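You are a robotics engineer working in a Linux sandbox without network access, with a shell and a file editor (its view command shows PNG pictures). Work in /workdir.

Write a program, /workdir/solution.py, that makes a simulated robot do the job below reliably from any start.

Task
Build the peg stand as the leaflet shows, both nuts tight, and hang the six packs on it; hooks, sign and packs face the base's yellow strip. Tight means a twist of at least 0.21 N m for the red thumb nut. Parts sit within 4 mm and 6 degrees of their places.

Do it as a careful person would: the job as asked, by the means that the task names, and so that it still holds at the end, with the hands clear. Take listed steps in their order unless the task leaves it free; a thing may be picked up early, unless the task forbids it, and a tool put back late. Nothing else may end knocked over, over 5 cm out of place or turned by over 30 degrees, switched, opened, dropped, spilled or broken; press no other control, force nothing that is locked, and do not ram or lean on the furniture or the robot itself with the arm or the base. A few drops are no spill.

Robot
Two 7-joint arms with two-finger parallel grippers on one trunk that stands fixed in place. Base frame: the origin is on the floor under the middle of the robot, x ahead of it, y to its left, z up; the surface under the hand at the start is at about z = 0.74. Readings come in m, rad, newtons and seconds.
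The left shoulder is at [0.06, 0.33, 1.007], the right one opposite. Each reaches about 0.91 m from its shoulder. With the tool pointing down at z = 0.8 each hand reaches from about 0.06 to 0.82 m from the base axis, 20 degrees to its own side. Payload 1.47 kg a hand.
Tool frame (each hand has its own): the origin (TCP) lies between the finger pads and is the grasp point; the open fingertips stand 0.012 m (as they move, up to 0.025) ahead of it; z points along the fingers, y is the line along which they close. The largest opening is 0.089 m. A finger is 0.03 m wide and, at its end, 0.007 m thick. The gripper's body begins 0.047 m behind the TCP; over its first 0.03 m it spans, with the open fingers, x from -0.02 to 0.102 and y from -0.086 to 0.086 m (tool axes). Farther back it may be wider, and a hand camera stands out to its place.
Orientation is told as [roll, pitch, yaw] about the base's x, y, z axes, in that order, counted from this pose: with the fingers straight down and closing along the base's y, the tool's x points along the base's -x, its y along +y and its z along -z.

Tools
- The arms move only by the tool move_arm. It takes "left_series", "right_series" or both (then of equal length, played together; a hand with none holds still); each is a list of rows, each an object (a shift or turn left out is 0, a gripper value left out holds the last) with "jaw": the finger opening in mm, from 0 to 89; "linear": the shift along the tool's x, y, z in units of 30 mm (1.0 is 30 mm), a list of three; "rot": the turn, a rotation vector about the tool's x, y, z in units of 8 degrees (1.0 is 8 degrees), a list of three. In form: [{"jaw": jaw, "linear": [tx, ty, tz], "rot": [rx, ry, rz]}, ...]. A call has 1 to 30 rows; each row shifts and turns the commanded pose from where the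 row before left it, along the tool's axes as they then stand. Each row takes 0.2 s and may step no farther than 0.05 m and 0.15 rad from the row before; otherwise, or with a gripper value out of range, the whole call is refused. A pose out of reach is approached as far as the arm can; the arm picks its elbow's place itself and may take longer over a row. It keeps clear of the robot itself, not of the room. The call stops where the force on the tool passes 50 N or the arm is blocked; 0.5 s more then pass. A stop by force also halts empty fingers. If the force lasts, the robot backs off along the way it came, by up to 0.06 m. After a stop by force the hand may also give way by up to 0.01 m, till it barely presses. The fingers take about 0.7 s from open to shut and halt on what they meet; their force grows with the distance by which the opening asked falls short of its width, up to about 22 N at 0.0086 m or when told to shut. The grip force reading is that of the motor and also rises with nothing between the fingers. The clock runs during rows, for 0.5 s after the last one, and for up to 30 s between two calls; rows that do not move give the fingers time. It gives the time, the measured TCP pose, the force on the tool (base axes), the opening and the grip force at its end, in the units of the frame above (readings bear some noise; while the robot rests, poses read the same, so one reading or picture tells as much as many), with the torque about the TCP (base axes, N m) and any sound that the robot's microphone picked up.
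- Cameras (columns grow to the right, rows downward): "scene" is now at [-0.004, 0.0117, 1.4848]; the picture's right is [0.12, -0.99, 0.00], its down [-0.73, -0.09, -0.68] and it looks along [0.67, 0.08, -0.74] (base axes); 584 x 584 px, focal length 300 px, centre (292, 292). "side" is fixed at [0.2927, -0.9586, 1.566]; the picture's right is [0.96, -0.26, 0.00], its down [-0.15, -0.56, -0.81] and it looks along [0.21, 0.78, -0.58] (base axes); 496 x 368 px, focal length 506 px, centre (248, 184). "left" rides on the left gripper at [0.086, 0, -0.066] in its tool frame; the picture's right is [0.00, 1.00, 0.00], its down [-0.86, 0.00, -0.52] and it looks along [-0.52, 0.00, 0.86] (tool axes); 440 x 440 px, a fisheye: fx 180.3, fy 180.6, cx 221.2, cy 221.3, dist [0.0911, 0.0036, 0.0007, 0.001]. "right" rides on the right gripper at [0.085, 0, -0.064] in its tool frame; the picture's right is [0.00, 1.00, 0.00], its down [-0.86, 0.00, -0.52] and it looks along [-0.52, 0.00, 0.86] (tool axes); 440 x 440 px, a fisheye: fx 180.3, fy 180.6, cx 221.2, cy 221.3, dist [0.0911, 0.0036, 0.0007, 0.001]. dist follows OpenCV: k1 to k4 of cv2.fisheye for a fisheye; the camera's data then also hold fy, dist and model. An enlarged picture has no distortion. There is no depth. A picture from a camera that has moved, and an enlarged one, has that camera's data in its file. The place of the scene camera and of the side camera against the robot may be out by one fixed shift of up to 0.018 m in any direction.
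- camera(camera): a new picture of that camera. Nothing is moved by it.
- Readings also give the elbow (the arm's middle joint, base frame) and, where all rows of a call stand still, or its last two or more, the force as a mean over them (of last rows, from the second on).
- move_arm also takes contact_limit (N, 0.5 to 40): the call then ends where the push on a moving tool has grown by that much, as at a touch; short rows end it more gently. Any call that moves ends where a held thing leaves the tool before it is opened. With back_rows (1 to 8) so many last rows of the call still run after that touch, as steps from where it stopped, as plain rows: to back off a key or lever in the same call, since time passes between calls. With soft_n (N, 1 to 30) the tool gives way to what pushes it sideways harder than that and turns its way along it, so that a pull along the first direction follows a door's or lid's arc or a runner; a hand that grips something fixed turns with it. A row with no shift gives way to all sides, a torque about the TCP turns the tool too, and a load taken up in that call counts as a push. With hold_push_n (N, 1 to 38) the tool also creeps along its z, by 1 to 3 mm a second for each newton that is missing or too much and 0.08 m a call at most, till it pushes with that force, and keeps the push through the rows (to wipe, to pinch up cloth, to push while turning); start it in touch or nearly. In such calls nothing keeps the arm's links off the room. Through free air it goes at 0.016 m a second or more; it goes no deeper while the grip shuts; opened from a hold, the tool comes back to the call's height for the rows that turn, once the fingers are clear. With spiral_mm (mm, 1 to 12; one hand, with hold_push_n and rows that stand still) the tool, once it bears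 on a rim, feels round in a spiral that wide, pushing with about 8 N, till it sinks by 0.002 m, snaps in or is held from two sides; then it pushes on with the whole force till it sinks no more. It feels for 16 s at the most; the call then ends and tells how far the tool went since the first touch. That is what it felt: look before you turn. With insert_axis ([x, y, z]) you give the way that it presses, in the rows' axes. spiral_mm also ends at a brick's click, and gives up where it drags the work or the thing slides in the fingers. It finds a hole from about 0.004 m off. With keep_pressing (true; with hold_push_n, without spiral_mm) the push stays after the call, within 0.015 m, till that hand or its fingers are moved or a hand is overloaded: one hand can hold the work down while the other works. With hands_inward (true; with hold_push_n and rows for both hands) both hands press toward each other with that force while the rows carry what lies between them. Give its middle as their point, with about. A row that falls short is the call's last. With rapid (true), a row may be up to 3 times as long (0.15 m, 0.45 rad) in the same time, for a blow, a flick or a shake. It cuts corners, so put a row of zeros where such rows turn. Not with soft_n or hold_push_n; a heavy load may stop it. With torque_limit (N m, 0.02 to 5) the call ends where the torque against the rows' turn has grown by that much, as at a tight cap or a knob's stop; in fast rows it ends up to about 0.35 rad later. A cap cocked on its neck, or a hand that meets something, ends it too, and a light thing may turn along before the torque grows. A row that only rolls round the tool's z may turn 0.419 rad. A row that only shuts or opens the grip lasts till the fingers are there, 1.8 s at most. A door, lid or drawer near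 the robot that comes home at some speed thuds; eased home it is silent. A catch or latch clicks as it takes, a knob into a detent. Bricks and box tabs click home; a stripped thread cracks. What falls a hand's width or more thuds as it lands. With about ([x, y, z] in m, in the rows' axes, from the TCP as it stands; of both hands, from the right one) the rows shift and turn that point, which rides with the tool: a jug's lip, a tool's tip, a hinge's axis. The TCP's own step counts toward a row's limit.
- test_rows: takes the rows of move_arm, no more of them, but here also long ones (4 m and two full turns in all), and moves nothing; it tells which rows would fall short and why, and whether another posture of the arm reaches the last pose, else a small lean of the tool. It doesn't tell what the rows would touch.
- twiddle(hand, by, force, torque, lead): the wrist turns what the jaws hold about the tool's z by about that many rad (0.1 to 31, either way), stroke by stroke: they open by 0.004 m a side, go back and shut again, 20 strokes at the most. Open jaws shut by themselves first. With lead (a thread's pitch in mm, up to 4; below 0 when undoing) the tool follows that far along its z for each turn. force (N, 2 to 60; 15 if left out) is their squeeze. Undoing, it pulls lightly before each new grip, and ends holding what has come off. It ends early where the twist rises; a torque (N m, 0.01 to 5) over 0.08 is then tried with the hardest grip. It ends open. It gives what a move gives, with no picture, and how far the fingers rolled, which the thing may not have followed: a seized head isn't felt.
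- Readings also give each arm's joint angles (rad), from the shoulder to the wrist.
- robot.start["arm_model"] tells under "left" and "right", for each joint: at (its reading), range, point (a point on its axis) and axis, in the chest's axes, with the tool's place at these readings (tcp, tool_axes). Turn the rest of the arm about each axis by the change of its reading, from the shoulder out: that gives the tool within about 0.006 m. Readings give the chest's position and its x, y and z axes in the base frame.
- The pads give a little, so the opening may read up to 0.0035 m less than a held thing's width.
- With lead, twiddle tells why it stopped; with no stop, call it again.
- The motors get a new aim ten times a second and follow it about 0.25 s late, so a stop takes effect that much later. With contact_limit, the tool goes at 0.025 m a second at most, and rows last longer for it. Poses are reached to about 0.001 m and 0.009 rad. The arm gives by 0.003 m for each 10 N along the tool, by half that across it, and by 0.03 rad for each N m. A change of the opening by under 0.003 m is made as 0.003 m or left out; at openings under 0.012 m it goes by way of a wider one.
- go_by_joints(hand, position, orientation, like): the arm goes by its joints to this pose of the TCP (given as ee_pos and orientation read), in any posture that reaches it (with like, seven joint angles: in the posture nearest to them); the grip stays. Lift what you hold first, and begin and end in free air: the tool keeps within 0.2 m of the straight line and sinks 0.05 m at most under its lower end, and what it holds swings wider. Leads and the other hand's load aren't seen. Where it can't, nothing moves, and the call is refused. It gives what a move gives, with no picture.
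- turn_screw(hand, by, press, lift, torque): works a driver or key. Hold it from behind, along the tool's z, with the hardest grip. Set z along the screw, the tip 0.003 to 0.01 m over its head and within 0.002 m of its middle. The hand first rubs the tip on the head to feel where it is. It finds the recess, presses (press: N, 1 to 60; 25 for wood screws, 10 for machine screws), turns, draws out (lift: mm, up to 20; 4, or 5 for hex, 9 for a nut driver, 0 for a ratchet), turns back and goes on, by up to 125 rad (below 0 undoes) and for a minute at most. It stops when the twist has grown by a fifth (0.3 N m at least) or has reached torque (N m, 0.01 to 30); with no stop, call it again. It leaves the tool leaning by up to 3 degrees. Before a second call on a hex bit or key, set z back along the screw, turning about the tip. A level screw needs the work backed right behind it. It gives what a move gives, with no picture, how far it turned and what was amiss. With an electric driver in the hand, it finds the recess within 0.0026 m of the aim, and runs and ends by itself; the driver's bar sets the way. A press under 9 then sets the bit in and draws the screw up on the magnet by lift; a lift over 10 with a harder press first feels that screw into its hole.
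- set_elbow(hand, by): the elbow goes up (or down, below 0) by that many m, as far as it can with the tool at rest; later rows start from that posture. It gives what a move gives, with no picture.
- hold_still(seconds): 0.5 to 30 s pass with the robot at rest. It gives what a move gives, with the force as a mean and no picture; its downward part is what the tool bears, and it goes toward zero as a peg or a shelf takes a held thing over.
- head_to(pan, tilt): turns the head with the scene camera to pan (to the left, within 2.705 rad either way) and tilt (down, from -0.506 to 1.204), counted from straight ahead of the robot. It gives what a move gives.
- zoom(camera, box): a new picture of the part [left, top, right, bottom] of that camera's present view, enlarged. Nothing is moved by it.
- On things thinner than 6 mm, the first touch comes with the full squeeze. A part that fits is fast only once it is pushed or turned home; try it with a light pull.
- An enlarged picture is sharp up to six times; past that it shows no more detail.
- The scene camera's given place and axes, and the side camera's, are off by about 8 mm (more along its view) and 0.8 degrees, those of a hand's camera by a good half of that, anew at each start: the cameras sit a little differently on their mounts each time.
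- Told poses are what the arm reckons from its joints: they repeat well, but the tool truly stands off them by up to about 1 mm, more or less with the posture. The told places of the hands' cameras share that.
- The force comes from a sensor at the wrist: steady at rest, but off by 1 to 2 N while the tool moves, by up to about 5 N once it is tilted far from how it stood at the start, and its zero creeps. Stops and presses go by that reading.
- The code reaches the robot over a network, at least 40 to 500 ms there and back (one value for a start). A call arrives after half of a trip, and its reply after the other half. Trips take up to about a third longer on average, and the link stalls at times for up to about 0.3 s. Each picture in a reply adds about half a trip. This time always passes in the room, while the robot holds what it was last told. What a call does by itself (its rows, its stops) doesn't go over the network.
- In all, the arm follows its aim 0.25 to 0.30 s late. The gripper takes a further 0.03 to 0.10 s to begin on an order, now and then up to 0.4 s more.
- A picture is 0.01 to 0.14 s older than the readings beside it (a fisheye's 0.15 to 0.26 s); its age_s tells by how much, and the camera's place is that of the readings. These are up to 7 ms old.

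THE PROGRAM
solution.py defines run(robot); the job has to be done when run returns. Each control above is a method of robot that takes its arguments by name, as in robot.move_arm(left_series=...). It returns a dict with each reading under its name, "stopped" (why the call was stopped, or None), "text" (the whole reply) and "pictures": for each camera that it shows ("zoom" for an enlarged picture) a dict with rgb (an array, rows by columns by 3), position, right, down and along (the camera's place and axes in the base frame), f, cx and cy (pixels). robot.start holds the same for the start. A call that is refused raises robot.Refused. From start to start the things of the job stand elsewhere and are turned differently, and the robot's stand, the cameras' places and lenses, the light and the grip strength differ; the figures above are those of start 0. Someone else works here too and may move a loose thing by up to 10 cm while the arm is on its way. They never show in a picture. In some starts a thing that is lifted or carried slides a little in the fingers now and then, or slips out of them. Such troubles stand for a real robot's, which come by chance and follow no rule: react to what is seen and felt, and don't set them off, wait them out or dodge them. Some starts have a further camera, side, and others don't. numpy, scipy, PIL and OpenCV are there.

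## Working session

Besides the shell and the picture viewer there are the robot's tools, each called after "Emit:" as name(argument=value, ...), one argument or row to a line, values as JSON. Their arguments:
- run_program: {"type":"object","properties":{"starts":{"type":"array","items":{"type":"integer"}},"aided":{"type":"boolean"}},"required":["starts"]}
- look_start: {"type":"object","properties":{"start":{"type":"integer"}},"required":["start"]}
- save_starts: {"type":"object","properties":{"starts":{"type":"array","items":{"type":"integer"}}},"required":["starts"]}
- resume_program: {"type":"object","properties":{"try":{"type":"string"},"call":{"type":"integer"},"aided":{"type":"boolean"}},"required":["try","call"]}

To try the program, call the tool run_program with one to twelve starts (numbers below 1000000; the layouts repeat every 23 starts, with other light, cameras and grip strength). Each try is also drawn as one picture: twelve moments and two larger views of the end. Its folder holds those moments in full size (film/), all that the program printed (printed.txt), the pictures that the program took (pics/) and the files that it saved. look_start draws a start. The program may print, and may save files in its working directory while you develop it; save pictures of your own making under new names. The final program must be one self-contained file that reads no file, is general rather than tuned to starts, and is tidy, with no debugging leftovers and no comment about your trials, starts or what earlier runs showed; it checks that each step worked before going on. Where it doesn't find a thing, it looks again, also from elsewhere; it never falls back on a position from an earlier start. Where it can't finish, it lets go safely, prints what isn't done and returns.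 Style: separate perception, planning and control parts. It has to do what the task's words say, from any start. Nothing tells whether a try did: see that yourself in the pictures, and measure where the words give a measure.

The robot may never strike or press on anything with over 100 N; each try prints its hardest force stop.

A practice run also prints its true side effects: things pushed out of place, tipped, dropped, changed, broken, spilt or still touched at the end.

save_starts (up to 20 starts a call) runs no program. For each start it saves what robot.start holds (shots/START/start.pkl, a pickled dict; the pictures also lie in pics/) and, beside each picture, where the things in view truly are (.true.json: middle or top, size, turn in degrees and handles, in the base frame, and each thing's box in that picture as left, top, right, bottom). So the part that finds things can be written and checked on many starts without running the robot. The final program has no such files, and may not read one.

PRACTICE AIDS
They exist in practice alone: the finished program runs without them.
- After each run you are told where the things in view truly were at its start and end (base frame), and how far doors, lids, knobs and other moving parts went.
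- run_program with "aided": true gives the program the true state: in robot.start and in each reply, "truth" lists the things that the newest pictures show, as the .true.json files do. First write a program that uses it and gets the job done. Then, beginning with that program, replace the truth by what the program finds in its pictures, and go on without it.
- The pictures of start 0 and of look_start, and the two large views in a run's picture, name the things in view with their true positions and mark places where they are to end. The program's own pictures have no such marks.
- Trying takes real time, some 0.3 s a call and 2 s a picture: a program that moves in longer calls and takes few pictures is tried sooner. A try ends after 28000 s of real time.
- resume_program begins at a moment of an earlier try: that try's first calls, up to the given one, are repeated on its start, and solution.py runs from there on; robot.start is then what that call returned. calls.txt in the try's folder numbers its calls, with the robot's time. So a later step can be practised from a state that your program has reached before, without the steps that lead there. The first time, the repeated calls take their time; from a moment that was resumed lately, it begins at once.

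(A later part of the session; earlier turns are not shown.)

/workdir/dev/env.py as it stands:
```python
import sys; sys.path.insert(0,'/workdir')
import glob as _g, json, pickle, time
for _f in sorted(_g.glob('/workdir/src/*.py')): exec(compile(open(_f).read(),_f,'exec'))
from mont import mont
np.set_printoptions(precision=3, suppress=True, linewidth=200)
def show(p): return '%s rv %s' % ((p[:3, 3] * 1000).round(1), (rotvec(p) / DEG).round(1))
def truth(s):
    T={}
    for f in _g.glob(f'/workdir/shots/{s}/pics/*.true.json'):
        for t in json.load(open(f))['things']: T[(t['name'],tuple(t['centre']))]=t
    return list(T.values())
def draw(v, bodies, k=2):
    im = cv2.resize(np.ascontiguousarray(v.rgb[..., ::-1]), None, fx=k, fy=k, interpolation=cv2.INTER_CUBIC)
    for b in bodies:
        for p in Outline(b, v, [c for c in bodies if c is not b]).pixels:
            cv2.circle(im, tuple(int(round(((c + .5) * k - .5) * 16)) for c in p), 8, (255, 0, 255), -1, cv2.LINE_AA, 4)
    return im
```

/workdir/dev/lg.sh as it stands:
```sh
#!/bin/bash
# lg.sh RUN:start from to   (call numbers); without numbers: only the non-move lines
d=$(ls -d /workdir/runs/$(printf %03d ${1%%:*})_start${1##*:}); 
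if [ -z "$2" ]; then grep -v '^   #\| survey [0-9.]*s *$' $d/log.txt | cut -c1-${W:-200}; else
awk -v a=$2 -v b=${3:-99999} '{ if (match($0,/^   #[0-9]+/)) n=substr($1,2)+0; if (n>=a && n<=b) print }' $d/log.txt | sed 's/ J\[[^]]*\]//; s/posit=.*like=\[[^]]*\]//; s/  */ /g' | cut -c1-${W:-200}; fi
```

```bash
cd /workdir && cat src/g_control.py; cat src/h_job.py | head -200
```

```text
# ---------------------------------------------------------------------------
# Control: the robot
# ---------------------------------------------------------------------------

ROW_SHIFT, ROW_TURN, ROWS_PER_CALL = 0.030, 8 * DEG, 30
FREE_STEP, CARRY_STEP, FINE_STEP, CREEP_STEP = 0.045, 0.028, 0.005, 0.002


def row_between(a, b):
    twist = twist_between(a, b)
    return {'linear': (twist[:3] / ROW_SHIFT).tolist(), 'rot': (twist[3:] / ROW_TURN).tolist()}


def rows_through(poses, step):
    """Rows that lead from the first pose through the others; poses that lie close together share a row."""
    rows, last = [], poses[0]
    for pose, following in zip(poses[1:], [*poses[2:], None]):
        if following is not None and step > FINE_STEP and np.all(np.array(gap(last, following)) < (step, 0.145)):
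            continue
        distance, angle = gap(last, pose)
        count = max(1, math.ceil(distance / step), math.ceil(angle / 0.145))
        rows += [row_between(blend(last, pose, k / count), blend(last, pose, (k + 1) / count)) for k in range(count)]
        last = pose
    return rows


class Rig:
    """The robot and its latest readings."""

    def __init__(self, robot):
        self.robot, self.readings = robot, dict(robot.start)
        self.arms = [Arm(self, 'left', 1), Arm(self, 'right', -1)]

    def call(self, control, **arguments):
        """Works a control. Gives why it stopped, or an empty text."""
        reply = getattr(self.robot, control)(**arguments)
        self.readings.update(reply)
        for arm in self.arms:
            if arm.held:
                arm.held.pose = arm.pose @ arm.offset
        return reply['stopped'] or ''

    def play(self, series, **options):
        """Plays rows, given by arm, in as many calls as they need."""
        for first in range(0, max(map(len, series.values())), ROWS_PER_CALL):
            stop = self.call('move_arm', **options, **{
                arm.name + '_series': rows[first:first + ROWS_PER_CALL] for arm, rows in series.items()})
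            if stop:
                return stop
        return ''

    def picture(self, camera):
        return self.robot.camera(camera=camera)['pictures'][camera]

    def zoom(self, camera, box):
        return self.robot.zoom(camera=camera, box=[float(edge) for edge in box])['pictures']['zoom']

    def limbs(self):
        return [body for arm in self.arms for body in arm.limbs()]


class Arm:
    """One arm with its gripper, and what it holds: the body, the grip and the body's pose in the tool frame."""

    def __init__(self, rig, name, sign):
        self.rig, self.name, self.sign = rig, name, sign
        self.held = self.grip = self.offset = None
        self.failures = []
        start = rig.readings
        self.shoulder = np.array(start['chest position']) + start['arm_model'][name]['point'][1]
        self.lens = start['pictures'][name]
        self.eye = inverse(self.pose) @ picture_pose(self.lens)

    def reading(self, name):
        return np.array(self.rig.readings[f'{self.name}_{name}'], float)

    @property
    def pose(self):
        axes = Rotation.from_euler('xyz', self.reading('orientation')).as_matrix() @ FINGERS_DOWN
        return frame(self.reading('ee_pos'), axes)

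    @property
    def width(self):
        return float(np.clip(self.reading('grip_width') / MM, 0, 89))

    @property
    def joints(self):
        return self.reading('joint angles')

    @property
    def hand(self):
        return Body(hand_shape(round(self.width)), self.pose)

    def limbs(self):
        """The hand, the forearm and the upper arm."""
        joints = [self.pose[:3, 3] - WRIST_BACK * self.pose[:3, 2], self.reading('elbow'), self.shoulder]
        bodies = [self.hand]
        for a, b in zip(joints, joints[1:]):
            x = unit(b - a)
            y = unit(np.cross(EZ + 0.01 * EX, x))
            link = block('link', (-40, np.linalg.norm(b - a) / MM + 40), (-60, 60), (-65, 65))
            bodies.append(Body(link, frame(a, np.column_stack([x, y, np.cross(x, y)]))))
        return bodies

    def move(self, *poses, step=FINE_STEP, **options):
        return self.rig.play({self: rows_through([self.pose, *poses], step)}, **options)

    def can_follow(self, poses):
        """Asks the robot whether the arm reaches all along a way."""
        picks = np.unique(np.linspace(0, len(poses) - 1, ROWS_PER_CALL + 1).round().astype(int))
        way = [self.pose] + [poses[k] for k in picks[1:]]
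        reply = self.rig.robot.test_rows(**{self.name + '_series': [row_between(a, b) for a, b in zip(way, way[1:])]})
        return not any('fall short' in key for key in reply)

    def swing_to(self, pose, like):
        """Goes by the joints to a pose, in the posture nearest to these angles, where the robot allows it."""
        orientation = Rotation.from_matrix(pose[:3, :3] @ FINGERS_DOWN).as_euler('xyz')
        with contextlib.suppress(self.rig.robot.Refused):
            self.rig.call('go_by_joints', hand=self.name, position=pose[:3, 3].tolist(),
                          orientation=orientation.tolist(), like=[float(angle) for angle in like])

    def settle(self, pose, **options):
        """Moves to a pose close by and corrects what is left over."""
        for _ in range(3):
            distance, angle = gap(self.pose, pose)
            if distance < 0.6 * MM and angle < 0.6 * DEG:
                break
            stop = self.move(pose, **options)
            if stop:
                return stop
        return ''

    def set_jaw(self, opening):
        return self.rig.play({self: [{'jaw': float(opening)}]})

    def take(self, body, grip):
        self.held, self.grip, self.offset = body, grip, inverse(grip.pose)
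        body.pose = self.pose @ self.offset

    def tool_for(self, pose):
        """The tool's pose that puts the held thing into this one."""
        return pose @ inverse(self.offset)

    def grips_well(self):
        return abs(self.width - self.grip.width) < 1.3

    def grips_anything(self):
        return self.width > self.grip.squeeze + 1.3

    def let_go(self):
        self.set_jaw(self.grip.opening)
        self.held = None

    def feel_in(self, push, radius):
        """Presses down and feels round for the hole."""
        down = self.pose[:3, :3].T @ -EZ
        return self.rig.play({self: [{}] * 6}, hold_push_n=push, spiral_mm=radius, insert_axis=down.tolist())


# ---------------------------------------------------------------------------
# Control: handling of the parts
# ---------------------------------------------------------------------------

NUT_TORQUE, THREAD_PITCH, THREAD_LENGTH = 0.3, 1.0, 6 * MM
LIFT = 0.035
PROBES = [np.zeros(3)] + [2.2 * MM * turn(k * 60 * DEG * EZ)[:, 0] for k in (0, 3, 1, 4, 2, 5)]


class Handler:
    """Carries out the planned moves and checks each of them."""

    def __init__(self, rig, world, observer):
        self.rig, self.world, self.observer = rig, world, observer

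    def obstacles(self, arm):
        return self.world.others(arm.held) + [TABLE] + [other.hand for other in self.rig.arms if other is not arm]

    def travel(self, arm, target, unseen=()):
        """Takes the tool through free air to a pose."""
        if np.all(np.array(gap(arm.pose, target)) < (MM, DEG)):
            return
        for way in itertools.islice(routes(arm, target, [*self.obstacles(arm), *unseen]), 12):
            if arm.can_follow(way):
                stop = arm.move(*way[1:], step=CARRY_STEP if arm.held else FREE_STEP)
                self.check(arm, stop)
                if np.any(np.array(gap(arm.pose, target)) > (0.01, 4 * DEG)):
                    raise Mishap(f'the {arm.name} hand fell short')
                return
        raise Mishap(f'there is no way for the {arm.name} hand')

    def check(self, arm, stop):
        """Raises a mishap if a move ended early or the held thing no longer sits as it was gripped."""
        if arm.held and not arm.grips_well():
            raise Mishap(f'the {arm.held.kind} slipped')
        if stop:
            raise Mishap(f'the {arm.name} hand was stopped')

    def rise(self, arm, height):
        """Lifts the hand by a step, drawing it in as far as its reach asks."""
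        return arm.move(tools_of(within_reach(arm, stance_of(raised(arm.pose, height)), 0.005))[0], contact_limit=8)

    def park(self):
        """Takes both hands out of the head's view, and undoes the drift of the elbows."""
        for arm in sorted(self.rig.arms, key=lambda arm: -arm.pose[2, 3]):
            try:
                if np.linalg.norm(arm.pose[:3, 3] - parking(arm)[:3, 3]) > 0.02:
                    self.travel(arm, parking(arm))
            except Mishap:
                for _ in range(math.ceil((1.06 - arm.pose[2, 3]) / 0.04)):
                    self.rise(arm, 0.04)
            if arm.pose[2, 3] > 1.03 and (abs(arm.joints[2]) > 0.45 or gap(arm.pose, parking(arm))[0] > 0.02):
                arm.swing_to(parking(arm), plain_posture(arm))

    def nearest_arm(self, point):
        """The arm on the point's side; the other one is taken out of its way."""
        arm, other = self.rig.arms[::1 if point[1] > 0 else -1]
        if gap(other.pose, parking(other))[0] > 0.02:
            self.park()
        return arm

    def look_round(self, point, shape):
        """Views from several sides of a point at which a thing of this shape may lie or stand."""
        arm, size = self.nearest_arm(point), shape.radius / MM
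        unseen = [Body(block('unseen', (-size, size), (-size, size), (0, min(1.3 * size, 90))), frame(point))]
        aim, margin = point + min(0.3 * shape.radius, 0.02) * EZ, shape.radius + 0.03
        views = [self.observer.scene_view(aim, margin)]
        for yaw in np.array([90, 0, 270]) * DEG:
            with contextlib.suppress(Mishap):
                height = 0.2 if shape.kind == 'post' else 0.09 + 0.7 * shape.radius
                self.travel(arm, vantage(arm, aim, arm.sign * yaw, height, self.world.bodies + unseen), unseen)
                views.append(self.observer.hand_view(arm, aim, margin))
        return [view for view in views if view]

    def grasp(self, hop):
        """Looks at a part from close by and grips it. Gives False if it lies so that a new plan is needed."""
        arm, grip, part = hop.arm, hop.grip, hop.part
        arm.set_jaw(grip.opening)
        tool = hop.source @ grip.pose
        self.travel(arm, moved(tool, way_out(part.shape, hop.source, tool, grip)))
        relation = inverse(part.pose) @ hop.source
        self.observer.inspect(arm, part)
        source = nearest_spin(part.pose, hop.source) if part.kind == 'nut' else part.pose @ relation
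        tool = source @ grip.pose
        others = self.world.others(part) + [TABLE]
        if gap(source, hop.source)[1] > 10 * DEG or Body(hand_shape(grip.opening), tool).clearance(others) < -MM:
            return False
        self.travel(arm, moved(tool, way_out(part.shape, source, tool, grip)))
        self.check(arm, arm.move(tool, contact_limit=6) or arm.settle(tool, contact_limit=6))
        arm.set_jaw(grip.squeeze)
        arm.take(part, grip)
        if not arm.grips_well():
            self.withdraw(arm)
            raise Mishap(f'the fingers did not close on the {part.kind} as they should')
        return True

    def lift(self, arm):
        self.check(arm, arm.move(raised(arm.pose, LIFT), step=0.009))

    def withdraw(self, arm):
        """Opens the fingers and takes them off the thing."""
        part, grip = arm.held, arm.grip
        arm.let_go()
        self.check(arm, arm.move(moved(arm.pose, way_out(part.shape, part.pose, arm.pose, grip)), step=0.01))

    def carry(self, arm, pose):
        self.travel(arm, arm.tool_for(pose))

    def lower(self, arm, pose, beyond):
        """Lowers the held thing to a pose, the last bit slowly, and on by up to `beyond` until it touches."""
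        force = 3 if arm.held.kind in ('bar', 'sign', 'pack') else 4
        near = arm.tool_for(raised(pose, 3 * MM))
        if not (arm.pose[2, 3] > near[2, 3] + MM and arm.move(near, contact_limit=force)):
            arm.move(arm.tool_for(raised(pose, -beyond)), step=CREEP_STEP, contact_limit=force)

    def set_down(self, arm, target):
        """Sets the held thing down on the table. A nut or hook may tip or roll, so it is measured anew."""
        part = arm.held
        self.carry(arm, raised(target, LIFT))
        self.lower(arm, target, 2 * MM)
        self.withdraw(arm)
        if part.kind in ('nut', 'hook') or gap(part.pose, target)[0] > 4 * MM:
            self.world.forget(part)

    def mount(self, arm, slot, target):
        """Brings the held part into its slot."""
        twin = inverse(self.world.goal(slot)) @ target
        if arm.held.kind == 'pack':
            self.carry(arm, target @ slot.entry[0])
            self.hang(arm, slot)
        else:
            self.carry(arm, raised(target @ slot.entry[0], 0.012))
            self.insert(arm, slot, twin)
        self.finish(arm, slot)

    def finish(self, arm, slot):
        """Takes a part that has found its seat the rest of the way, lets it go and measures how it sits."""
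        part = arm.held
        self.world.seatings[slot] += 1
        if part.kind == 'nut':
            self.tighten(arm, slot)
        elif part.kind == 'pack':
            goal = self.world.goal(slot)
            arm.settle(arm.tool_for(goal @ slot.entry[-1]), contact_limit=3)
            self.lower(arm, goal, 1.5 * MM)
        self.withdraw(arm)
        seen, merit = self.observer.seen_in(arm, part, slot)
        if merit < 0.9 * FOUND:
            raise Mishap(f'the {slot.name} is not to be seen in its place')
        part.pose = seen.pose
        if self.world.sits(part, slot):
            self.world.install(part, slot)

    def insert(self, arm, slot, twin):
        """Lowers the held part into or onto its seat; where it does not go in, it is tried all round."""
        for attempt, asides in enumerate((PROBES[:1], PROBES)):
            above = raised(self.world.goal(slot) @ slot.entry[0] @ twin, 0.012 * attempt)
            self.check(arm, arm.move(arm.tool_for(above), contact_limit=4))
            goal = self.observer.align(arm, slot) @ twin
            if any(self.probe(arm, slot, moved(goal, aside), feel=not attempt) for aside in asides):
                return
        raise Mishap(f'the {slot.name} does not go in')

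    def probe(self, arm, slot, goal, feel):
        """Lowers the held part at one place, and feels round there if asked to. Gives whether it went in."""
        part, slack = arm.held, slot.mouth / (2 if arm.held.kind == 'hook' else 4)
        seated = raised(goal, THREAD_LENGTH if part.kind == 'nut' else 0.0)
        self.check(arm, arm.settle(arm.tool_for(raised(goal, slot.mouth + 3 * MM)), contact_limit=4))
        self.lower(arm, seated, slack)
        if seated[2, 3] + 4 * MM < part.position[2] < goal[2, 3] + slot.mouth - 6 * MM:
            arm.move(raised(arm.pose, seated[2, 3] - part.position[2] - 2 * MM), step=CREEP_STEP, contact_limit=8)
        if feel and part.position[2] > seated[2, 3] + slack and arm.grips_well():
            arm.feel_in(10, 4)
        self.check(arm, '')
        if part.position[2] < seated[2, 3] + slack:
            return True
        self.check(arm, arm.move(arm.tool_for(raised(goal, slot.mouth + 5 * MM))))
        return False

    def tighten(self, arm, slot):
        """Spins the held nut down its stud until the twist is reached."""
        for _ in range(6):
            stop = self.rig.call('twiddle', hand=arm.name, by=25, lead=THREAD_PITCH, torque=NUT_TORQUE, force=15)
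            if stop:
                break
        if 'rose to the torque' not in stop:
            self.withdraw(arm)
            raise Mishap(f'the {slot.name} did not run down tight')

    def hang(self, arm, slot):
        """Threads the held pack onto its hook."""
        for _ in range(3):
            goal = self.observer.align(arm, slot)
            look, *way = [arm.tool_for(goal @ step) for step in slot.entry]
            self.check(arm, arm.move(way[0], step=0.008) or arm.settle(way[0]))
            stop = arm.move(*way[1:3], step=CREEP_STEP, contact_limit=3) or arm.move(way[-1], contact_limit=3)
            self.check(arm, '')
            if not stop:
```

```bash
cd /workdir && cat src/h_job.py | tail -n +201
```

```text
                return
            back = arm.pose[:3, 3] @ goal[:3, 1] - MM
            self.check(arm, arm.move(*[pose for pose in way[::-1] if pose[:3, 3] @ goal[:3, 1] < back], look))
        raise Mishap(f'the {slot.name} does not go onto its hook')

    def nudge(self, plan):
        """Draws a part aside with the shut fingertips on its top."""
        arm, back = plan.arm, frame(-0.04 * EZ)
        arm.set_jaw(0)
        self.travel(arm, plan.tool @ back)
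        if not arm.move(raised(plan.tool, 4 * MM), contact_limit=4):
            arm.move(raised(plan.tool, -6 * MM), step=CREEP_STEP, contact_limit=4)
        arm.move(moved(arm.pose, plan.shift), contact_limit=15)
        arm.move(arm.pose @ back, step=0.01)
        plan.part.strayed = True
        self.world.forget(plan.part)

    def drag_base(self, drag):
        """Pulls the base over the table by its two sockets."""
        base, arms = self.world.one('base'), self.rig.arms
        for arm, grip in zip(arms, drag.grips):
            arm.set_jaw(grip.opening)
            tool = base.pose @ grip.pose
            self.travel(arm, moved(tool, way_out(base.shape, base.pose, tool, grip)))
            self.observer.inspect(arm, base)
        for arm, grip in zip(arms, drag.grips):
            self.check(arm, arm.move(base.pose @ grip.pose, contact_limit=6))
        self.rig.play({arm: [{'jaw': 0.0}] for arm in arms})
        distance, angle = gap(base.pose, drag.target)
        shares = np.linspace(0, 1, 2 + int((distance + 0.15 * angle) / 0.006))
        holds = [inverse(base.pose) @ arm.pose for arm in arms]
        if all(abs(arm.width - grip.width) < 1.5 for arm, grip in zip(arms, drag.grips)):
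            ways = [[blend(base.pose, drag.target, share) @ hold for share in shares] for hold in holds]
            self.rig.play({arm: [row_between(a, b) for a, b in zip(way, way[1:])] for arm, way in zip(arms, ways)})
        self.world.put_base(blend(*(arm.pose @ inverse(hold) for arm, hold in zip(arms, holds)), 0.5))
        self.world.put_base(flat(*base.position[:2], TABLE_Z, yaw_of(base.pose)))
        self.rig.play({arm: [{'jaw': grip.opening}] for arm, grip in zip(arms, drag.grips)})
        self.rig.play({arm: [row_between(arm.pose, raised(arm.pose, 0.01))] * 6 for arm in arms})

    def put_away(self, arm):
        """Sets the held thing down at a free place or, failing that, right below the hand."""
        part = arm.held
        with contextlib.suppress(Mishap):
            self.rise(arm, LIFT)
            hop = cheapest([next_transfer(self.world, self.rig.arms, part).with_relays().from_own_hand(arm)], np.inf)
            if hop:
                arm.grip = arm.grip._replace(width=arm.width)
                self.set_down(arm, hop.target)
        if arm.held and arm.grips_anything():
            floor = self.world.on_floor([part.middle])[0, 2]
            arm.move(raised(arm.pose, floor - part.corners[:, 2].min() - 2 * MM), contact_limit=3)

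    def make_safe(self):
        """Frees the hands after a mishap and lifts them clear."""
        for arm in self.rig.arms:
            if part := arm.held:
                if arm.grips_anything():
                    self.put_away(arm)
                if arm.held:
                    part.strayed = not arm.grips_anything()
                    arm.let_go()
                self.world.forget(part)
            for _ in range(5):
                if arm.hand.clearance(self.world.bodies + [TABLE]) < 0.012 or arm.pose[2, 3] < 0.84:
                    self.rise(arm, 0.03)


def nearest_spin(pose, like):
    """The pose of a round thing, spun about its axis so that it is turned most like the given one."""
    between = pose[:3, :3].T @ like[:3, :3]
    return pose @ spin(EZ, math.atan2(between[1, 0] - between[0, 1], between[0, 0] + between[1, 1]))


# ---------------------------------------------------------------------------
# The job
# ---------------------------------------------------------------------------

HEAD_TILTS = (0.88, 0.8, 0.95)
LOOKOUTS = [np.array([x, y, TABLE_Z]) for x in (0.48, 0.72) for y in (-0.42, -0.14, 0.14, 0.42)]
TRIES_PER_STEP = 14


class Job:
    def __init__(self, robot):
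        self.rig, self.world = Rig(robot), World()
        self.observer = Observer(self.rig, self.world)
        self.handler = Handler(self.rig, self.world, self.observer)
        self.given_up = set()

    def undone(self):
        return [slot for slot in STEPS[1:] if not self.world.mounted(slot)]

    def prepare(self, head_tilt):
        """Clears the view, finds the things and calibrates the cameras on the base. Gives whether that worked."""
        self.rig.call('head_to', pan=0.0, tilt=head_tilt)
        self.handler.park()
        self.observer.first_survey()
        base, views = self.world.one('base'), []
        for arm in self.rig.arms if base else ():
            for yaw in np.array([15, 110, 250]) * DEG:
                with contextlib.suppress(Mishap):
                    self.handler.travel(arm, vantage(arm, base.position, arm.sign * yaw, 0.2, self.world.bodies))
                    views.append(self.observer.hand_view(arm, base.corners, 0.05))
            self.handler.park()
        return base is not None and self.observer.calibrate([view for view in views if view])

    def clues(self, shape):
        """Places at which a missing part may be: first as seen by the head, then by the hands all over the table."""
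        yield from self.observer.head_clues(shape)
        near = self.world.last_seen.get(shape) or self.world.one('board') or self.world.one('base')
        for point in sorted(LOOKOUTS, key=lambda point: np.linalg.norm(point - near.position)):
            with contextlib.suppress(Mishap):
                arm = self.handler.nearest_arm(point)
                self.handler.travel(arm, vantage(arm, point, arm.sign * 30 * DEG, 0.22, self.world.bodies))
                yield from self.observer.hand_clues(arm, shape, point)

    def hunt(self, shape):
        """Finds one missing part of a shape, wherever and however it lies. Gives whether it did."""
        studied = []
        for point in self.clues(shape):
            if all(np.linalg.norm(point - other) > 0.3 * shape.radius for other in studied):
                studied.append(point)
                views = self.handler.look_round(point, shape)
                if views and self.observer.study(shape, point, views):
                    return True
        return False

    def find_missing(self, slot):
        """Hunts for all missing parts; for one that a hunt has missed, again only once it is needed."""
        for shape in PARTS:
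            needed = shape is slot.shape and not self.world.loose(shape)
            if self.world.lacks(shape) > 0 and (needed or shape not in self.given_up):
                if not all(self.hunt(shape) for _ in range(self.world.lacks(shape))):
                    self.given_up.add(shape)
                self.handler.park()

    def shift(self, hop, slot):
        """Carries out a hop. What fails in it is avoided next time, and the part is measured anew."""
        handler, arm, part, pose = self.handler, hop.arm, hop.part, hop.source
        giver = next((other for other in self.rig.arms if other.held is part), None)
        try:
            if not handler.grasp(hop):
                if giver:
                    raise Mishap(f'the {part.kind} cannot be handed over')
                return
            if giver:
                handler.withdraw(giver)
                handler.travel(giver, parking(giver))
            elif hop.onto != 'seat':
                handler.lift(arm)
            pose = hop.target
            if hop.onto == 'seat':
                handler.finish(arm, slot)
            elif hop.onto == 'slot':
                handler.mount(arm, slot, hop.target)
            elif hop.onto == 'table':
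                handler.set_down(arm, hop.target)
            else:
                handler.carry(arm, hop.target)
                self.shift(plan_hand_over(self.world, self.rig.arms, arm), slot)
        except Mishap:
            if not arm.held or arm.grips_well():
                arm.failures.append(pose @ hop.grip.pose)
            if not any(other.held is part for other in self.rig.arms):
                self.world.forget(part)
            raise

    def advance(self, slot):
        """Does the next thing toward filling a slot."""
        world, arms = self.world, self.rig.arms
        for part in world.loose(slot.shape):
            if part.kind != 'nut' and world.sits(part, slot):
                return world.install(part, slot)
        if part := world.perched(slot):
            return self.reseat(part, slot)
        if slot is STEPS[1]:
            self.observer.map_clutter()
            if drag := plan_drag(world, arms):
                return self.shift(drag.clearing, slot) if drag.clearing else self.handler.drag_base(drag)
        if hop := plan_step(world, arms, slot):
            return self.shift(hop, slot)
        for part in world.loose(slot.shape):
            if nudge := plan_nudge(world, arms, part):
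                nudge.arm.failures.append(nudge.tool)
                return self.handler.nudge(nudge)
        for part in world.loose(slot.shape):
            world.forget(part)
        world.put_frame(world.one('base').pose)
        raise Mishap(f'no part for the {slot.name} is found within reach')

    def reseat(self, part, slot):
        """Brings home a nut or pack that is on its stud or hook already; it is never pulled off."""
        if hop := plan_reseating(self.world, self.rig.arms, part, slot):
            self.shift(hop, slot)
        elif part.kind == 'pack':
            print(f'{slot.name}: it hangs a little off its place, where the fingers have no room')
            part.slot = slot
        else:
            self.world.forget(part)

    def fill(self, slot):
        """Works on a slot until its part sits in it."""
        for _ in range(TRIES_PER_STEP):
            try:
                self.find_missing(slot)
                self.advance(slot)
            except Exception as mishap:
                print(f'{slot.name}: {mishap}')
                self.handler.make_safe()
            self.handler.park()
            self.observer.survey()
            if self.world.mounted(slot):
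                return
        raise Mishap(f'the {slot.name} could not be fitted')

    def review(self, slot):
        """Looks once more at a pack, and mends it if a later step has clearly disturbed it."""
        world, part = self.world, self.world.mounted(slot)
        arm, aim = self.handler.nearest_arm(part.position), apply(world.mounted(slot.host).pose, (0, -0.04, -0.04))
        for aside in np.array([0, 35, -35]) * DEG:
            with contextlib.suppress(Mishap):
                yaw = yaw_of(world.goal(slot)) + 90 * DEG + aside
                self.handler.travel(arm, vantage(arm, aim, yaw, 0.12, world.bodies))
            seen, merit = self.observer.seen_in(arm, part, slot)
            if merit > 0.7 * FOUND and world.sits(seen, slot, 1.8):
                return
        part.pose, part.slot = seen.pose, None
        if merit < 0.7 * FOUND:
            world.forget(part)
        self.handler.park()
        self.fill(slot)

    def run(self):
        if not any(self.prepare(tilt) for tilt in HEAD_TILTS):
            raise Mishap('the base is not to be found')
        for slot in STEPS[1:]:
            self.fill(slot)
        for slot in sorted((slot for slot in STEPS if slot.shape.kind == 'pack'), key=lambda slot: slot.pose[0, 3]):
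            self.review(slot)
        self.handler.park()


def run(robot):
    job = Job(robot)
    try:
        job.run()
    except Exception as reason:
        print(f'Stopped: {reason}')
        job.handler.make_safe()
        job.handler.park()
    undone = job.undone()
    print('Not done: ' + ', '.join(slot.name for slot in undone) if undone else 'The peg stand is built and stocked.')
```

```bash
cd /workdir && cat dev/spy.py; cat dev/mv.py dev/t17.py dev/replay.py; W=170 dev/lg.sh 29:420 190 480 | head -90
```

```text
# ===== dev only =====
import sys, pickle, time, traceback
np.set_printoptions(precision=1, suppress=True, linewidth=200)
_NAME = {'peg stand base': 'base', 'cross bar': 'bar', 'header sign': 'sign', 'red thumb nut': 'nut', 'white post': 'post', 'peg hook': 'hook'}
def _key(shape): return shape.colour if shape.kind == 'pack' else shape.kind
def _show(p): return '%s y%.0f l%.0f' % ((p[:3, 3] * 1000).round(1), yaw_of(p) / DEG, lean_of(p) / DEG)
def _tool(p): s = stance_of(p); return '%s y%.0f t%.0f' % ((p[:3, 3] * 1000).round(1), s[5] / DEG, np.hypot(s[3], s[4]) / DEG)
def _pack(p): return {**p, 'rgb': (cv2.imencode('.png', p['rgb'])[1])}
def snapshot(job):
    w = job.world
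    return dict(bodies=[(_key(b.shape), b.pose.copy(), STEPS.index(b.slot) if b.slot else None) for b in w.bodies], clutter=np.packbits(w.clutter),
                cams={n: (c.mount, c.grey) for n, c in job.observer.cameras.items()},
                readings={k: v for k, v in job.rig.readings.items() if k not in ('pictures', 'text', 'truth')},
                held={a.name: (w.bodies.index(a.held), [g.pose is a.grip.pose for g in a.held.shape.grips].index(True), a.offset) for a in job.rig.arms if a.held in w.bodies},
                failures={a.name: list(a.failures) for a in job.rig.arms}, last={_key(sh): (b.pose, b.strayed) for sh, b in w.last_seen.items()})
def restore(job, s):
    w = job.world; w.bodies = []; w.clutter = np.unpackbits(s['clutter'])[:w.clutter.size].reshape(w.clutter.shape) if 'clutter' in s else w.clutter
    for k, p, i in s['bodies']:
        b = Body(SHAPES.get(k) or PACKS[k], p); b.slot = STEPS[i] if i else None; w.bodies.append(b)
    w.table_edge = MAP_POINTS[max(np.argmin(w.clutter.all(1)) - 3, 0), 0, 0]
    for n, (m, g) in s['cams'].items(): job.observer.cameras[n].mount, job.observer.cameras[n].grey = m, g
    for k, (p, air) in s.get('last', {}).items(): b = Body(SHAPES.get(k) or PACKS[k], p); b.strayed = air; w.last_seen[b.shape] = b
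    for a in job.rig.arms:
        a.held = None; a.failures = s.get('failures', {}).get(a.name, [])
        if a.name in s['held']:
            i, g, o = s['held'][a.name]; a.held = w.bodies[i]; a.grip = a.held.shape.grips[g]; a.offset = o
class Spy:
    def __init__(s, robot):
        s.r, s.start, s.Refused, s.n, s.pics, s.truth, s.job, s.clock = robot, robot.start, robot.Refused, 0, [], [], None, 0
    def __getattr__(s, name):
        def call(**kw):
            s.n += 1; r = getattr(s.r, name)(**kw); s.clock = r.get('clock', s.clock)
            if name in ('zoom', 'camera'):
                s.pics.append(_pack(list(r['pictures'].values())[-1])); t = r.get('truth') or []
                if isinstance(t, dict): t = t.get('things', [])
                s.truth = list(t) + [u for u in s.truth if all(u['name'] != v['name'] or np.linalg.norm(np.subtract(u['centre'], v['centre'])) > .01 for v in t)]
            elif name == 'test_rows':
                if any('fall short' in k for k in r): print('   #%d test_rows:' % s.n, r['text'][:230].replace('\n', ' '))
            else:
                for h in ('left', 'right'):
                    if h + '_series' in kw or kw.get('hand') == h:
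                        P = frame(r[h + '_ee_pos'], Rotation.from_euler('xyz', r[h + '_orientation']).as_matrix() @ FINGERS_DOWN); rows = kw.get(h + '_series', [])
                        o = ' '.join('%s=%s' % (k[:5], v) for k, v in kw.items() if not k.endswith(('series', 'axis', 'hand')))
                        ex = ' '.join('%s=%s' % (k[-12:], v) for k, v in r.items() if 'rolled' in k or 'since' in k or 'sound' in k or 'hear' in k)
                        print('   #%d %.0fs %s %s%s %s %s F%s w%.1f J%s %s %s' % (s.n, s.clock, h[0].upper(), len(rows) or name, ' jaw%.0f' % rows[0]['jaw'] if rows and 'jaw' in rows[0] else '', o, _tool(P), np.array(r[h + '_wrist_force']), r[h + '_grip_width'] * 1000, np.array(r[h + '_joint angles']), (r['stopped'] or '').split(';')[0].replace('stopped in ', '').replace('the force on the tool changed by as much as was asked', 'TOUCH').replace(' (%s hand)' % h, '')[:90], ex))
            return r
        return call
    def err(s, b):
        ts = [t for t in s.truth if _NAME.get(t['name'], t['name'].split()[0]) == _key(b.shape)]
        if not ts: return ''
        t = min(ts, key=lambda t: np.linalg.norm(b.middle - t['centre'])); f = b.shape.folds
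        return '%s e%s a%.0f t%.0f/%s' % (_key(b.shape), (b.middle - t['centre']) * 1000, wrap((yaw_of(b.pose) - t['yaw'] * DEG) * f) / f / DEG, lean_of(b.pose) / DEG, t['tilt'])
def spied(robot):
    sys.stdout = open('log.txt', 'w', buffering=1); spy = Spy(robot); job = spy.job = Job(spy)
    pickle.dump({**{k: v for k, v in robot.start.items() if k != 'pictures'}, 'pictures': {k: _pack(p) for k, p in robot.start.get('pictures', {}).items()}}, open('start.pkl', 'wb'))
    def describe(a):
        if isinstance(a, Arm): return ('arm', a.name)
        if isinstance(a, Shape): return ('shape', _key(a))
        if isinstance(a, Slot): return ('slot', STEPS.index(a))
        if isinstance(a, Body): return ('body', job.world.bodies.index(a)) if a in job.world.bodies else None
        if isinstance(a, View): return ('view', a.camera.name, _pack(a.picture), [(b.shape.solids, b.pose) for b in a.screens])
        if isinstance(a, list): return ('list', [describe(x) for x in a])
        return ('raw', a)
    init = View.__init__
    def keep(v, c, p, sc=()): init(v, c, p, sc); v.picture = p
    View.__init__ = keep
    def watch(name):
        f = getattr(job.observer, name)
        def g(*args):
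            rec = dict(method=name, args=[describe(a) for a in args], before=snapshot(job)); n = spy.n; spy.pics = []; spy.truth = spy.truth if name in ('calibrate', 'study') else []; t0 = time.process_time(); out = 'MISHAP'
            rec['overview'] = _pack(job.observer.overview.picture) if job.observer.overview else None
            if name in ('study', 'head_clues', 'calibrate'): rec['table'] = describe(job.observer.table)
            if name in ('study', 'head_clues'): rec['complete'] = describe(job.observer.complete_in[args[0]])
            try: out = f(*args); return out
            finally:
                rec.update(pics=spy.pics, truth=spy.truth, after=snapshot(job)); pickle.dump(rec, open('o%04d_%s.pkl' % (n, name), 'wb'))
                bs = [a for a in args if isinstance(a, Body)] + [a.held for a in args if isinstance(a, Arm) and a.held] + [job.world.mounted(a.host) for a in args if isinstance(a, Slot) and name == 'align']
                if name == 'study': bs = [job.world.bodies[-1]] if out is not False and out is not np.False_ and out != 'MISHAP' else []; out = '%s at %s: %s' % (_key(args[0]), args[1] * 1000, out)
                if name == 'head_clues': out = '%s %s' % (_key(args[0]), [list(map(int, p * 1000)) for p in out] if out != 'MISHAP' else out)
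                if name == 'seen_in' and out != 'MISHAP': o, a = job.world.misfit(out[0], args[2]); bs = [out[0]]; out = '%s m%.2f off%s/%.0f %s' % (args[2].name[:10], out[1], o * 1000, a / DEG, 'sits' if job.world.sits(out[0], args[2]) else 'OFF')
                lack = [_key(sh) for sh in [*SHAPES.values(), *PACKS.values()] if job.world.lacks(sh) > 0]
                if name in ('survey', 'calibrate'): bs = [b for b in job.world.bodies if spy.err(b) and not b.slot and min(np.linalg.norm(b.middle - t['centre']) for t in spy.truth) > .005]
                print(' o%04d %s %.1fs %s %s %s' % (n, name, time.process_time() - t0, ' '.join('slid%s/%.0f' % (1000 * twist_between(inverse(a.offset), a.grip.pose)[:3], gap(inverse(a.offset), a.grip.pose)[1] / DEG) for a in args if isinstance(a, Arm) and a.held) if isinstance(out, (np.ndarray, View)) or out is None else out, 'lack %s' % lack if lack else '', '; '.join(spy.err(b) or _key(b.shape) + _show(b.pose) for b in bs if b)))
        setattr(job.observer, name, g)
    for name in ('first_survey', 'calibrate', 'survey', 'head_clues', 'study', 'inspect', 'align', 'seen_in'):
        if hasattr(job.observer, name): watch(name)
    shift, advance, nudge, safe, drag = job.shift, job.advance, job.handler.nudge, job.handler.make_safe, job.handler.drag_base
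    def shift2(hop, slot): print(' HOP', hop.arm.name, _key(hop.part.shape), _show(hop.source), '->', _show(hop.target), hop.onto, 'grip', _tool(hop.grip.pose), 'w%.0f c%.1f' % (hop.grip.width, hop.grip.cost), 'cpu %.0f' % time.process_time()); return shift(hop, slot)
    def advance2(slot): print('== %s  #%d %.0fs cpu %.0fs' % (slot.name, spy.n, spy.clock, time.process_time())); pickle.dump(snapshot(job), open('s%04d.pkl' % spy.n, 'wb')); return advance(slot)
    def nudge2(p): print(' NUDGE', p.arm.name, _key(p.part.shape), _show(p.part.pose), _tool(p.tool), p.shift * 1000); return nudge(p)
    def drag2(d): print(' DRAG', _show(job.world.one('base').pose), '->', _show(d.target)); return drag(d)
    def safe2():
        e = sys.exc_info()[1]; print(' MISHAP #%d' % spy.n, repr(e))
        if not isinstance(e, Mishap): print('BUG', traceback.format_exc()); print('BUG', repr(e)[:100], file=sys.__stdout__)
        return safe()
    job.shift, job.advance, job.handler.nudge, job.handler.make_safe, job.handler.drag_base = shift2, advance2, nudge2, safe2, drag2
    return spy, job
_run, _Job = run, Job
def run(robot):
    global Job
    t0 = time.time(); spy, job = spied(robot); Job = lambda robot: job
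    try: experiment(spy, job) if 'experiment' in globals() else _run(spy)
    except Exception: print(traceback.format_exc()); print('CRASH', traceback.format_exc()[-300:], file=sys.__stdout__)
    finally: Job = _Job
    print('END #%d %.0fs cpu %.0fs real %.0fs' % (spy.n, spy.clock, time.process_time(), time.time() - t0))
# mv.py RUN:start/n ...  -> small montage of the views of these observer calls
exec(open('/workdir/dev/replay.py').read().replace("__name__=='__main__'","False"))
ims=[]
for a in sys.argv[1:]:
    run,n=a.split('/'); job=load(run,int(n))
    try: out=job.redo(); print(a,job.rec['method'],out if isinstance(out,(bool,np.bool_)) else '')
    except Mishap as m: print(a,'mishap',m)
    ims+=[draw(v,job.world.bodies,440/v.size[1]) for v in job.views]
mont('/tmp/a.png',ims,3 if ims[0].shape[1]<700 else 1)
exec(open('/workdir/dev/replay.py').read().replace("__name__=='__main__'","False"))
ims=[]
for a in sys.argv[1:]:
    run,n=a.split('/'); job=load(run,int(n)); o=job.observer; sh=job.args[0]
    ch=o.table.changes(o.complete_in[sh]); 
    cl=list(itertools.islice(Survey(job.world,o.table).clues(sh,ch),6)); print([list(map(int,p*1000)) for p in cl])
    im=o.table.rgb.copy()
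    for k,p in enumerate(cl): cv2.putText(im,str(k),tuple(map(int,o.table.project(p))),0,.6,(255,0,255),2)
    scr=silhouettes(o.table,o.table.screens); scr2=silhouettes(o.table,o.complete_in[sh].screens)
    ims+=[im, np.dstack([ch*255, scr*90, scr2*120]).astype(np.uint8)]
import PIL.Image; PIL.Image.fromarray(np.vstack(ims)).save('/tmp/a.png')
exec(open('/workdir/dev/env.py').read())
exec(open('/workdir/dev/spy.py').read().split('_run, _Job')[0])
def _un(p): return {**p,'rgb':cv2.imdecode(p['rgb'],1)}
class Replay:
    def __init__(s,start,pics): s.start,s.pics=start,list(pics)
    def zoom(s,**k): return {'pictures':{'zoom':_un(s.pics.pop(0))}}
    def camera(s,camera): return {'pictures':{camera:_un(s.pics.pop(0))}}
def rundir(n):
    n=str(n).split(':'); return sorted(_g.glob('/workdir/runs/%03d_start%s'%(int(n[0]),n[1] if len(n)>1 else '*')))[0]
def load(run,n,state='before',method='*'):
    d=rundir(run); f=_g.glob(d+'/o%04d_%s.pkl'%(n,method))[0] if isinstance(n,int) else sorted(_g.glob(d+'/o*_%s.pkl'%n))[0]
    rec=pickle.load(open(f,'rb')); st=pickle.load(open(d+'/start.pkl','rb')); st['pictures']={k:_un(p) for k,p in st['pictures'].items()}
    job=Job(Replay(st,rec['pics'])); job.rig.readings.update(rec[state]['readings']); restore(job,rec[state])
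    if rec['overview']: job.observer.overview=View(job.observer.cameras['scene'],_un(rec['overview']))
    def un(a):
        if a[0]=='arm': return job.rig.arms[a[1]=='right']
        if a[0]=='slot': return STEPS[a[1]]
        if a[0]=='shape': return SHAPES.get(a[1]) or PACKS[a[1]]
        if a[0]=='body': return job.world.bodies[a[1]]
        if a[0]=='list': return [un(x) for x in a[1]]
        if a[0]=='view':
            sc=[]
            for so,p in a[3]: sh=Shape('limb'); sh.solids=so; sc.append(Body(sh,p))
            return View(job.observer.cameras[a[1]],_un(a[2]),sc)
        return a[1]
    job.views=[]
    if 'table' in rec: job.observer.table=un(rec['table'])
    if 'complete' in rec: job.observer.complete_in=dict.fromkeys(PARTS,un(rec['complete']))
    for m in ('hand_view','scene_view','table_view'):
        def w(*a,f=getattr(job.observer,m),**k):
            v=f(*a,**k); job.views+=[v] if v else []; return v
        setattr(job.observer,m,w)
    job.args=[un(a) for a in rec['args']] if state=='before' else []; job.rec=rec; job.spy=Spy.__new__(Spy); job.spy.truth=rec['truth']
    if rec['method']=='study' and state=='before': job.views=list(job.args[2])
    job.redo=lambda: getattr(job.observer,rec['method'])(*job.args)
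    return job
def state(run,n):
    d=rundir(run); s=pickle.load(open(d+'/s%04d.pkl'%n,'rb')); st=pickle.load(open(d+'/start.pkl','rb')); st['pictures']={k:_un(p) for k,p in st['pictures'].items()}
    job=Job(Replay(st,[])); job.rig.readings.update(s['readings']); restore(job,s); return job
if __name__=='__main__' and sys.argv[0].endswith('replay.py'):
    ims=[]
    for n in sys.argv[2:]:
        job=load(sys.argv[1],int(n))
        try: print(job.rec['method'], type(job.redo()))
        except Mishap as m: print('mishap',m)
        ims+=[draw(v,job.world.bodies,1.4 if v.size[0]<500 else 1.06) for v in job.views]
    mont('/tmp/a.png',ims,3 if ims[0].shape[1]<700 else 1)
 #190 378s L 1 jaw38 [ 466.3 565.3 1069.4] y-89 t0 F[-0.2 -0.1 0.4] w38.1 
 #192 380s L 7 [627.6 440. 971.1] y-79 t0 F[-0.1 0. 0. ] w38.1 
 o0192 inspect 0.1s post e[-0.1 -1. -0. ] a-1 t0/0
 #195 381s L 1 [623.6 439.2 969.5] y-80 t0 F[-0.2 0.1 0.3] w38.1 
 #196 385s L 16 conta=6 [623.6 439.6 893. ] y-80 t0 F[-0.1 0. 0.4] w38.1 
 #197 386s L 1 conta=6 [623.5 438.7 892.7] y-79 t0 F[-0.1 0. 0.3] w38.1 
 #198 387s L 1 jaw0 [623.5 438.7 892.8] y-79 t0 F[-0.1 0.1 0.5] w16.1 
 #199 389s L 4 [624.2 438.8 927.6] y-79 t0 F[-0.4 0. -1.1] w16.1 
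 #201 393s L 17 [444. 128.3 946.9] y-74 t0 F[ 0. -0.1 0.2] w38.1 heard=thud
 #203 396s L 1 jaw0 [443.8 128.7 946.7] y-74 t0 F[-0.2 0. 0.1] w0.0 
 CHAOS #203 post [443.5 128.6 805.5] y-74 l0
right post: the post slipped
 MISHAP #203 Mishap('the post slipped')
 #204 397s L 1 jaw38 [443.8 128.7 946.7] y-74 t0 F[-0.1 0.2 0.1] w38.1 
 #206 401s L 13 [ 468.4 564.1 1068.1] y-40 t0 F[-0.1 0. 0.4] w38.1 
 o0206 survey 0.8s lack ['post'] hook e[5.4 2.2 0.5] a2 t4/1; hook e[4.9 2.2 0.5] a0 t1/1
 o0208 head_clues 0.2s post [[457, 602, 740], [515, 149, 805], [619, 646, 741], [429, 470, 740], [384, 6, 740]] lack ['post'] 
 #211 409s L 30 [ 461.6 546. 1007.3] y-165 t0 F[-0.1 -0.1 0.4] w38.1 
 #212 415s L 25 [457.1 530.6 957.9] y90 t0 F[-0.4 0. 0.4] w38.1 
 #215 422s L 30 [422.4 564.9 957.6] y-144 t0 F[-0.2 0. 0.2] w38.1 
 #216 429s L 30 [388.7 598.9 957.6] y-17 t0 F[ 0. -0.2 0.2] w38.1 
 #217 430s L 4 [383.9 603.6 957.6] y0 t0 F[0.1 0.1 0.2] w38.1 
 #220 434s L 12 [458. 675.2 960.3] y-90 t0 F[-0.1 0. 0.3] w38.1 
 o0221 study 6.0s post at [457.3 602.9 740. ]: False lack ['post'] 
 #224 445s L 22 [ 512.9 75.8 1026.7] y90 t0 F[-0.1 0.1 0.3] w38.1 
 #227 449s L 12 [ 442.4 149.8 1025.4] y-0 t0 F[0.1 0.1 0. ] w38.1 
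 #230 456s L 30 [ 477.1 183.5 1025.5] y127 t0 F[-0.2 0.2 0.1] w38.1 
 #231 463s L 30 [ 511.2 217.4 1025.8] y-107 t0 F[ 0. -0.2 0.1] w38.1 
 #232 464s L 4 [ 515.5 221.9 1025.4] y-90 t0 F[-0.4 0. 0.2] w38.1 
 o0233 study 6.0s post at [515.8 149.2 805.5]: False lack ['post'] 
 #236 477s L 27 [619.8 572. 961.6] y90 t0 F[-0.3 0. 0. ] w38.1 
 #239 484s L 30 [585.5 607.1 961.9] y-143 t0 F[-0.2 0.1 0.1] w38.1 
 #240 491s L 30 [551.2 641.8 961.5] y-17 t0 F[-0.2 -0.1 0.3] w38.1 
 #241 492s L 4 [546.5 646.2 961.7] y0 t0 F[-0.3 -0.3 0.1] w38.1 
 #244 496s L 12 [608.3 699.7 961.5] y-90 t0 F[-0.3 0.1 0.2] w38.1 
 o0245 study 5.9s post at [619.4 646. 742. ]: False lack ['post'] 
 #248 508s L 26 [429.2 397.2 958.2] y90 t0 F[-0.4 0. 0.2] w38.1 
 #251 516s L 30 [395.5 430.7 958.8] y-144 t0 F[-0.3 0. 0.1] w38.1 
 #252 522s L 30 [361.3 465.6 959.3] y-17 t0 F[-0.2 -0.2 0. ] w38.1 
 #253 524s L 4 [356.8 470. 958.9] y-0 t0 F[-0.4 0.3 -0.2] w38.1 
 #256 527s L 12 [428.8 543.3 960.6] y-90 t0 F[ 0.2 0.1 -0.2] w38.1 
 o0257 study 6.3s post at [429.1 470.2 740. ]: False lack ['post'] 
 #260 539s L 22 [384.3 -66.4 958.3] y90 t0 F[-0.3 0.1 0. ] w38.1 
 #263 542s L 12 [312.1 8.2 960.2] y-0 t0 F[-0.4 0.1 0. ] w38.1 
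 #266 550s L 30 [345.8 40.9 959.8] y127 t0 F[-0.2 -0.1 -0.1] w38.1 
 #267 556s L 30 [380.4 74.3 959.9] y-107 t0 F[-0.4 0. 0.1] w38.1 
 #268 558s L 4 [384.7 79.3 959.8] y-90 t1 F[-0.3 0.1 0.3] w38.1 
 o0269 study 5.6s post at [384.6 6.9 740. ]: False lack ['post'] 
 #271 570s L 30 [396.5 88.5 960.1] y141 t0 F[0. 0.1 0.2] w38.1 
 #272 576s L 26 [406.9 97.7 960.2] y30 t0 F[-0.5 0.3 0.5] w38.1 
 #275 580s L 10 [485.8 513.4 958.8] y90 t0 F[-0.2 0.2 0. ] w38.1 
 #278 587s L 30 [451.9 548. 958.8] y-143 t0 F[-0.2 0.1 0.3] w38.1 
 #279 594s L 30 [419. 582.1 959.1] y-17 t0 F[-0.1 0.3 0.2] w38.1 
 #280 596s L 4 [414.2 586.8 959.3] y1 t0 F[-0.1 0.2 0.1] w38.1 
 #283 600s L 12 [487.6 660.2 960.1] y-90 t0 F[-0.2 0.1 0.3] w38.1 
 o0284 study 4.9s post at [487.5 586.9 740. ]: False lack ['post'] 
 #287 612s L 30 [386.5 179.3 959.1] y90 t0 F[-0.4 0.3 0.4] w38.1 
 #290 616s L 12 [315. 253.1 960.1] y-0 t0 F[-0.1 0.1 0. ] w38.1 
 #293 623s L 30 [349.7 287.4 960.4] y127 t0 F[-0.2 0.1 0.2] w38.1 
 #294 630s L 30 [384.4 321.7 960.9] y-107 t0 F[-0.1 0.1 0.3] w38.1 
 #295 631s L 4 [389.2 325.1 961.1] y-90 t0 F[-0.3 0.1 0.2] w38.1 
 o0296 study 7.3s post at [388.7 252.6 740. ]: False lack ['post'] 
 #298 641s L 8 [ 465. 567. 1067.2] y-59 t0 F[-0.6 0.6 0. ] w38.1 
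 #299 644s L go_by_joints [ 466.7 565.2 1066.6] y-59 t0 F[-0.5 0.2 0.3] w38.1 
 #301 651s R 30 [406.7 -96.6 959.3] y-30 t0 F[-0.3 0.5 -0.1] w42.5 
 #304 654s R 11 [ 466.9 -565.9 1067.3] y-94 t0 F[-0.7 0.5 0. ] w42.5 
 #307 662s L 30 [388.5 97.7 969.9] y114 t0 F[-0.6 0.4 0.3] w38.1 
 #308 663s L 4 [377.6 34.9 957.9] y90 t0 F[0. 0.3 0.3] w38.1 
 #311 666s L 12 [306.2 108.4 959.7] y0 t0 F[-0.4 0. 0.5] w38.1 
 #314 674s L 30 [340.8 141.8 959.8] y126 t0 F[-0.2 0.3 0.5] w38.1 
 #315 680s L 30 [374.9 176.1 960.2] y-107 t0 F[-0.4 0.2 0.4] w38.1 
 #316 682s L 4 [379.4 180. 960. ] y-90 t0 F[-0.4 0.1 0.3] w38.1 
 o0317 study 6.3s post at [379.6 107.4 740. ]: False lack ['post'] 
 #319 695s L 30 [642.8 99.6 959.6] y34 t0 F[-0.2 0.5 0.5] w38.1 
 #320 696s L 1 [646.9 97.5 959.8] y30 t0 F[-0.2 0.2 0.3] w38.1 
 #323 700s L 11 [407.8 378.4 958.8] y30 t0 F[-0.3 -0.2 0.5] w38.1 
 #327 703s L 11 [420.4 555.1 960. ] y90 t1 F[-0.2 0. 0.6] w38.1 
 #330 710s L 30 [386.7 587.5 958.9] y-143 t0 F[-0.1 0.1 0.3] w38.1 
 #331 717s L 30 [351.9 621.5 959.6] y-17 t0 F[-0.2 0.2 0.5] w38.1 
 #332 718s L 4 [347.7 625.2 959.6] y-0 t0 F[-0.3 0.1 0.5] w38.1 
 #335 722s L 12 [420.7 699.6 960. ] y-90 t0 F[-0.3 0. 0.6] w38.1 
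 o0336 study 7.3s post at [420.4 626.6 740. ]: False lack ['post'] 
 #339 736s L 29 [378.7 239. 961.9] y90 t0 F[-0.1 0.2 0.4] w38.1 
 #342 740s L 12 [304.7 313.2 959.1] y0 t0 F[-0.2 0.1 0.1] w38.1 
 #345 747s L 30 [338.4 347. 959.2] y127 t0 F[-0.3 0. 0.2] w38.1 
 #346 754s L 30 [373.2 381. 959.1] y-107 t0 F[-0.5 0.2 0.5] w38.1 
 #347 755s L 4 [377.5 385.2 959.1] y-90 t0 F[-0.5 0.4 0.4] w38.1 
 o0348 study 7.5s post at [377.8 312.4 740. ]: False lack ['post'] 
 #350 765s L 7 [ 467.3 565.4 1067.6] y-70 t0 F[-0.2 0.2 0.5] w38.1 
 #351 768s L go_by_joints [ 466.4 565.3 1067.1] y-70 t0 F[-0.1 0.1 0.3] w38.1 
```

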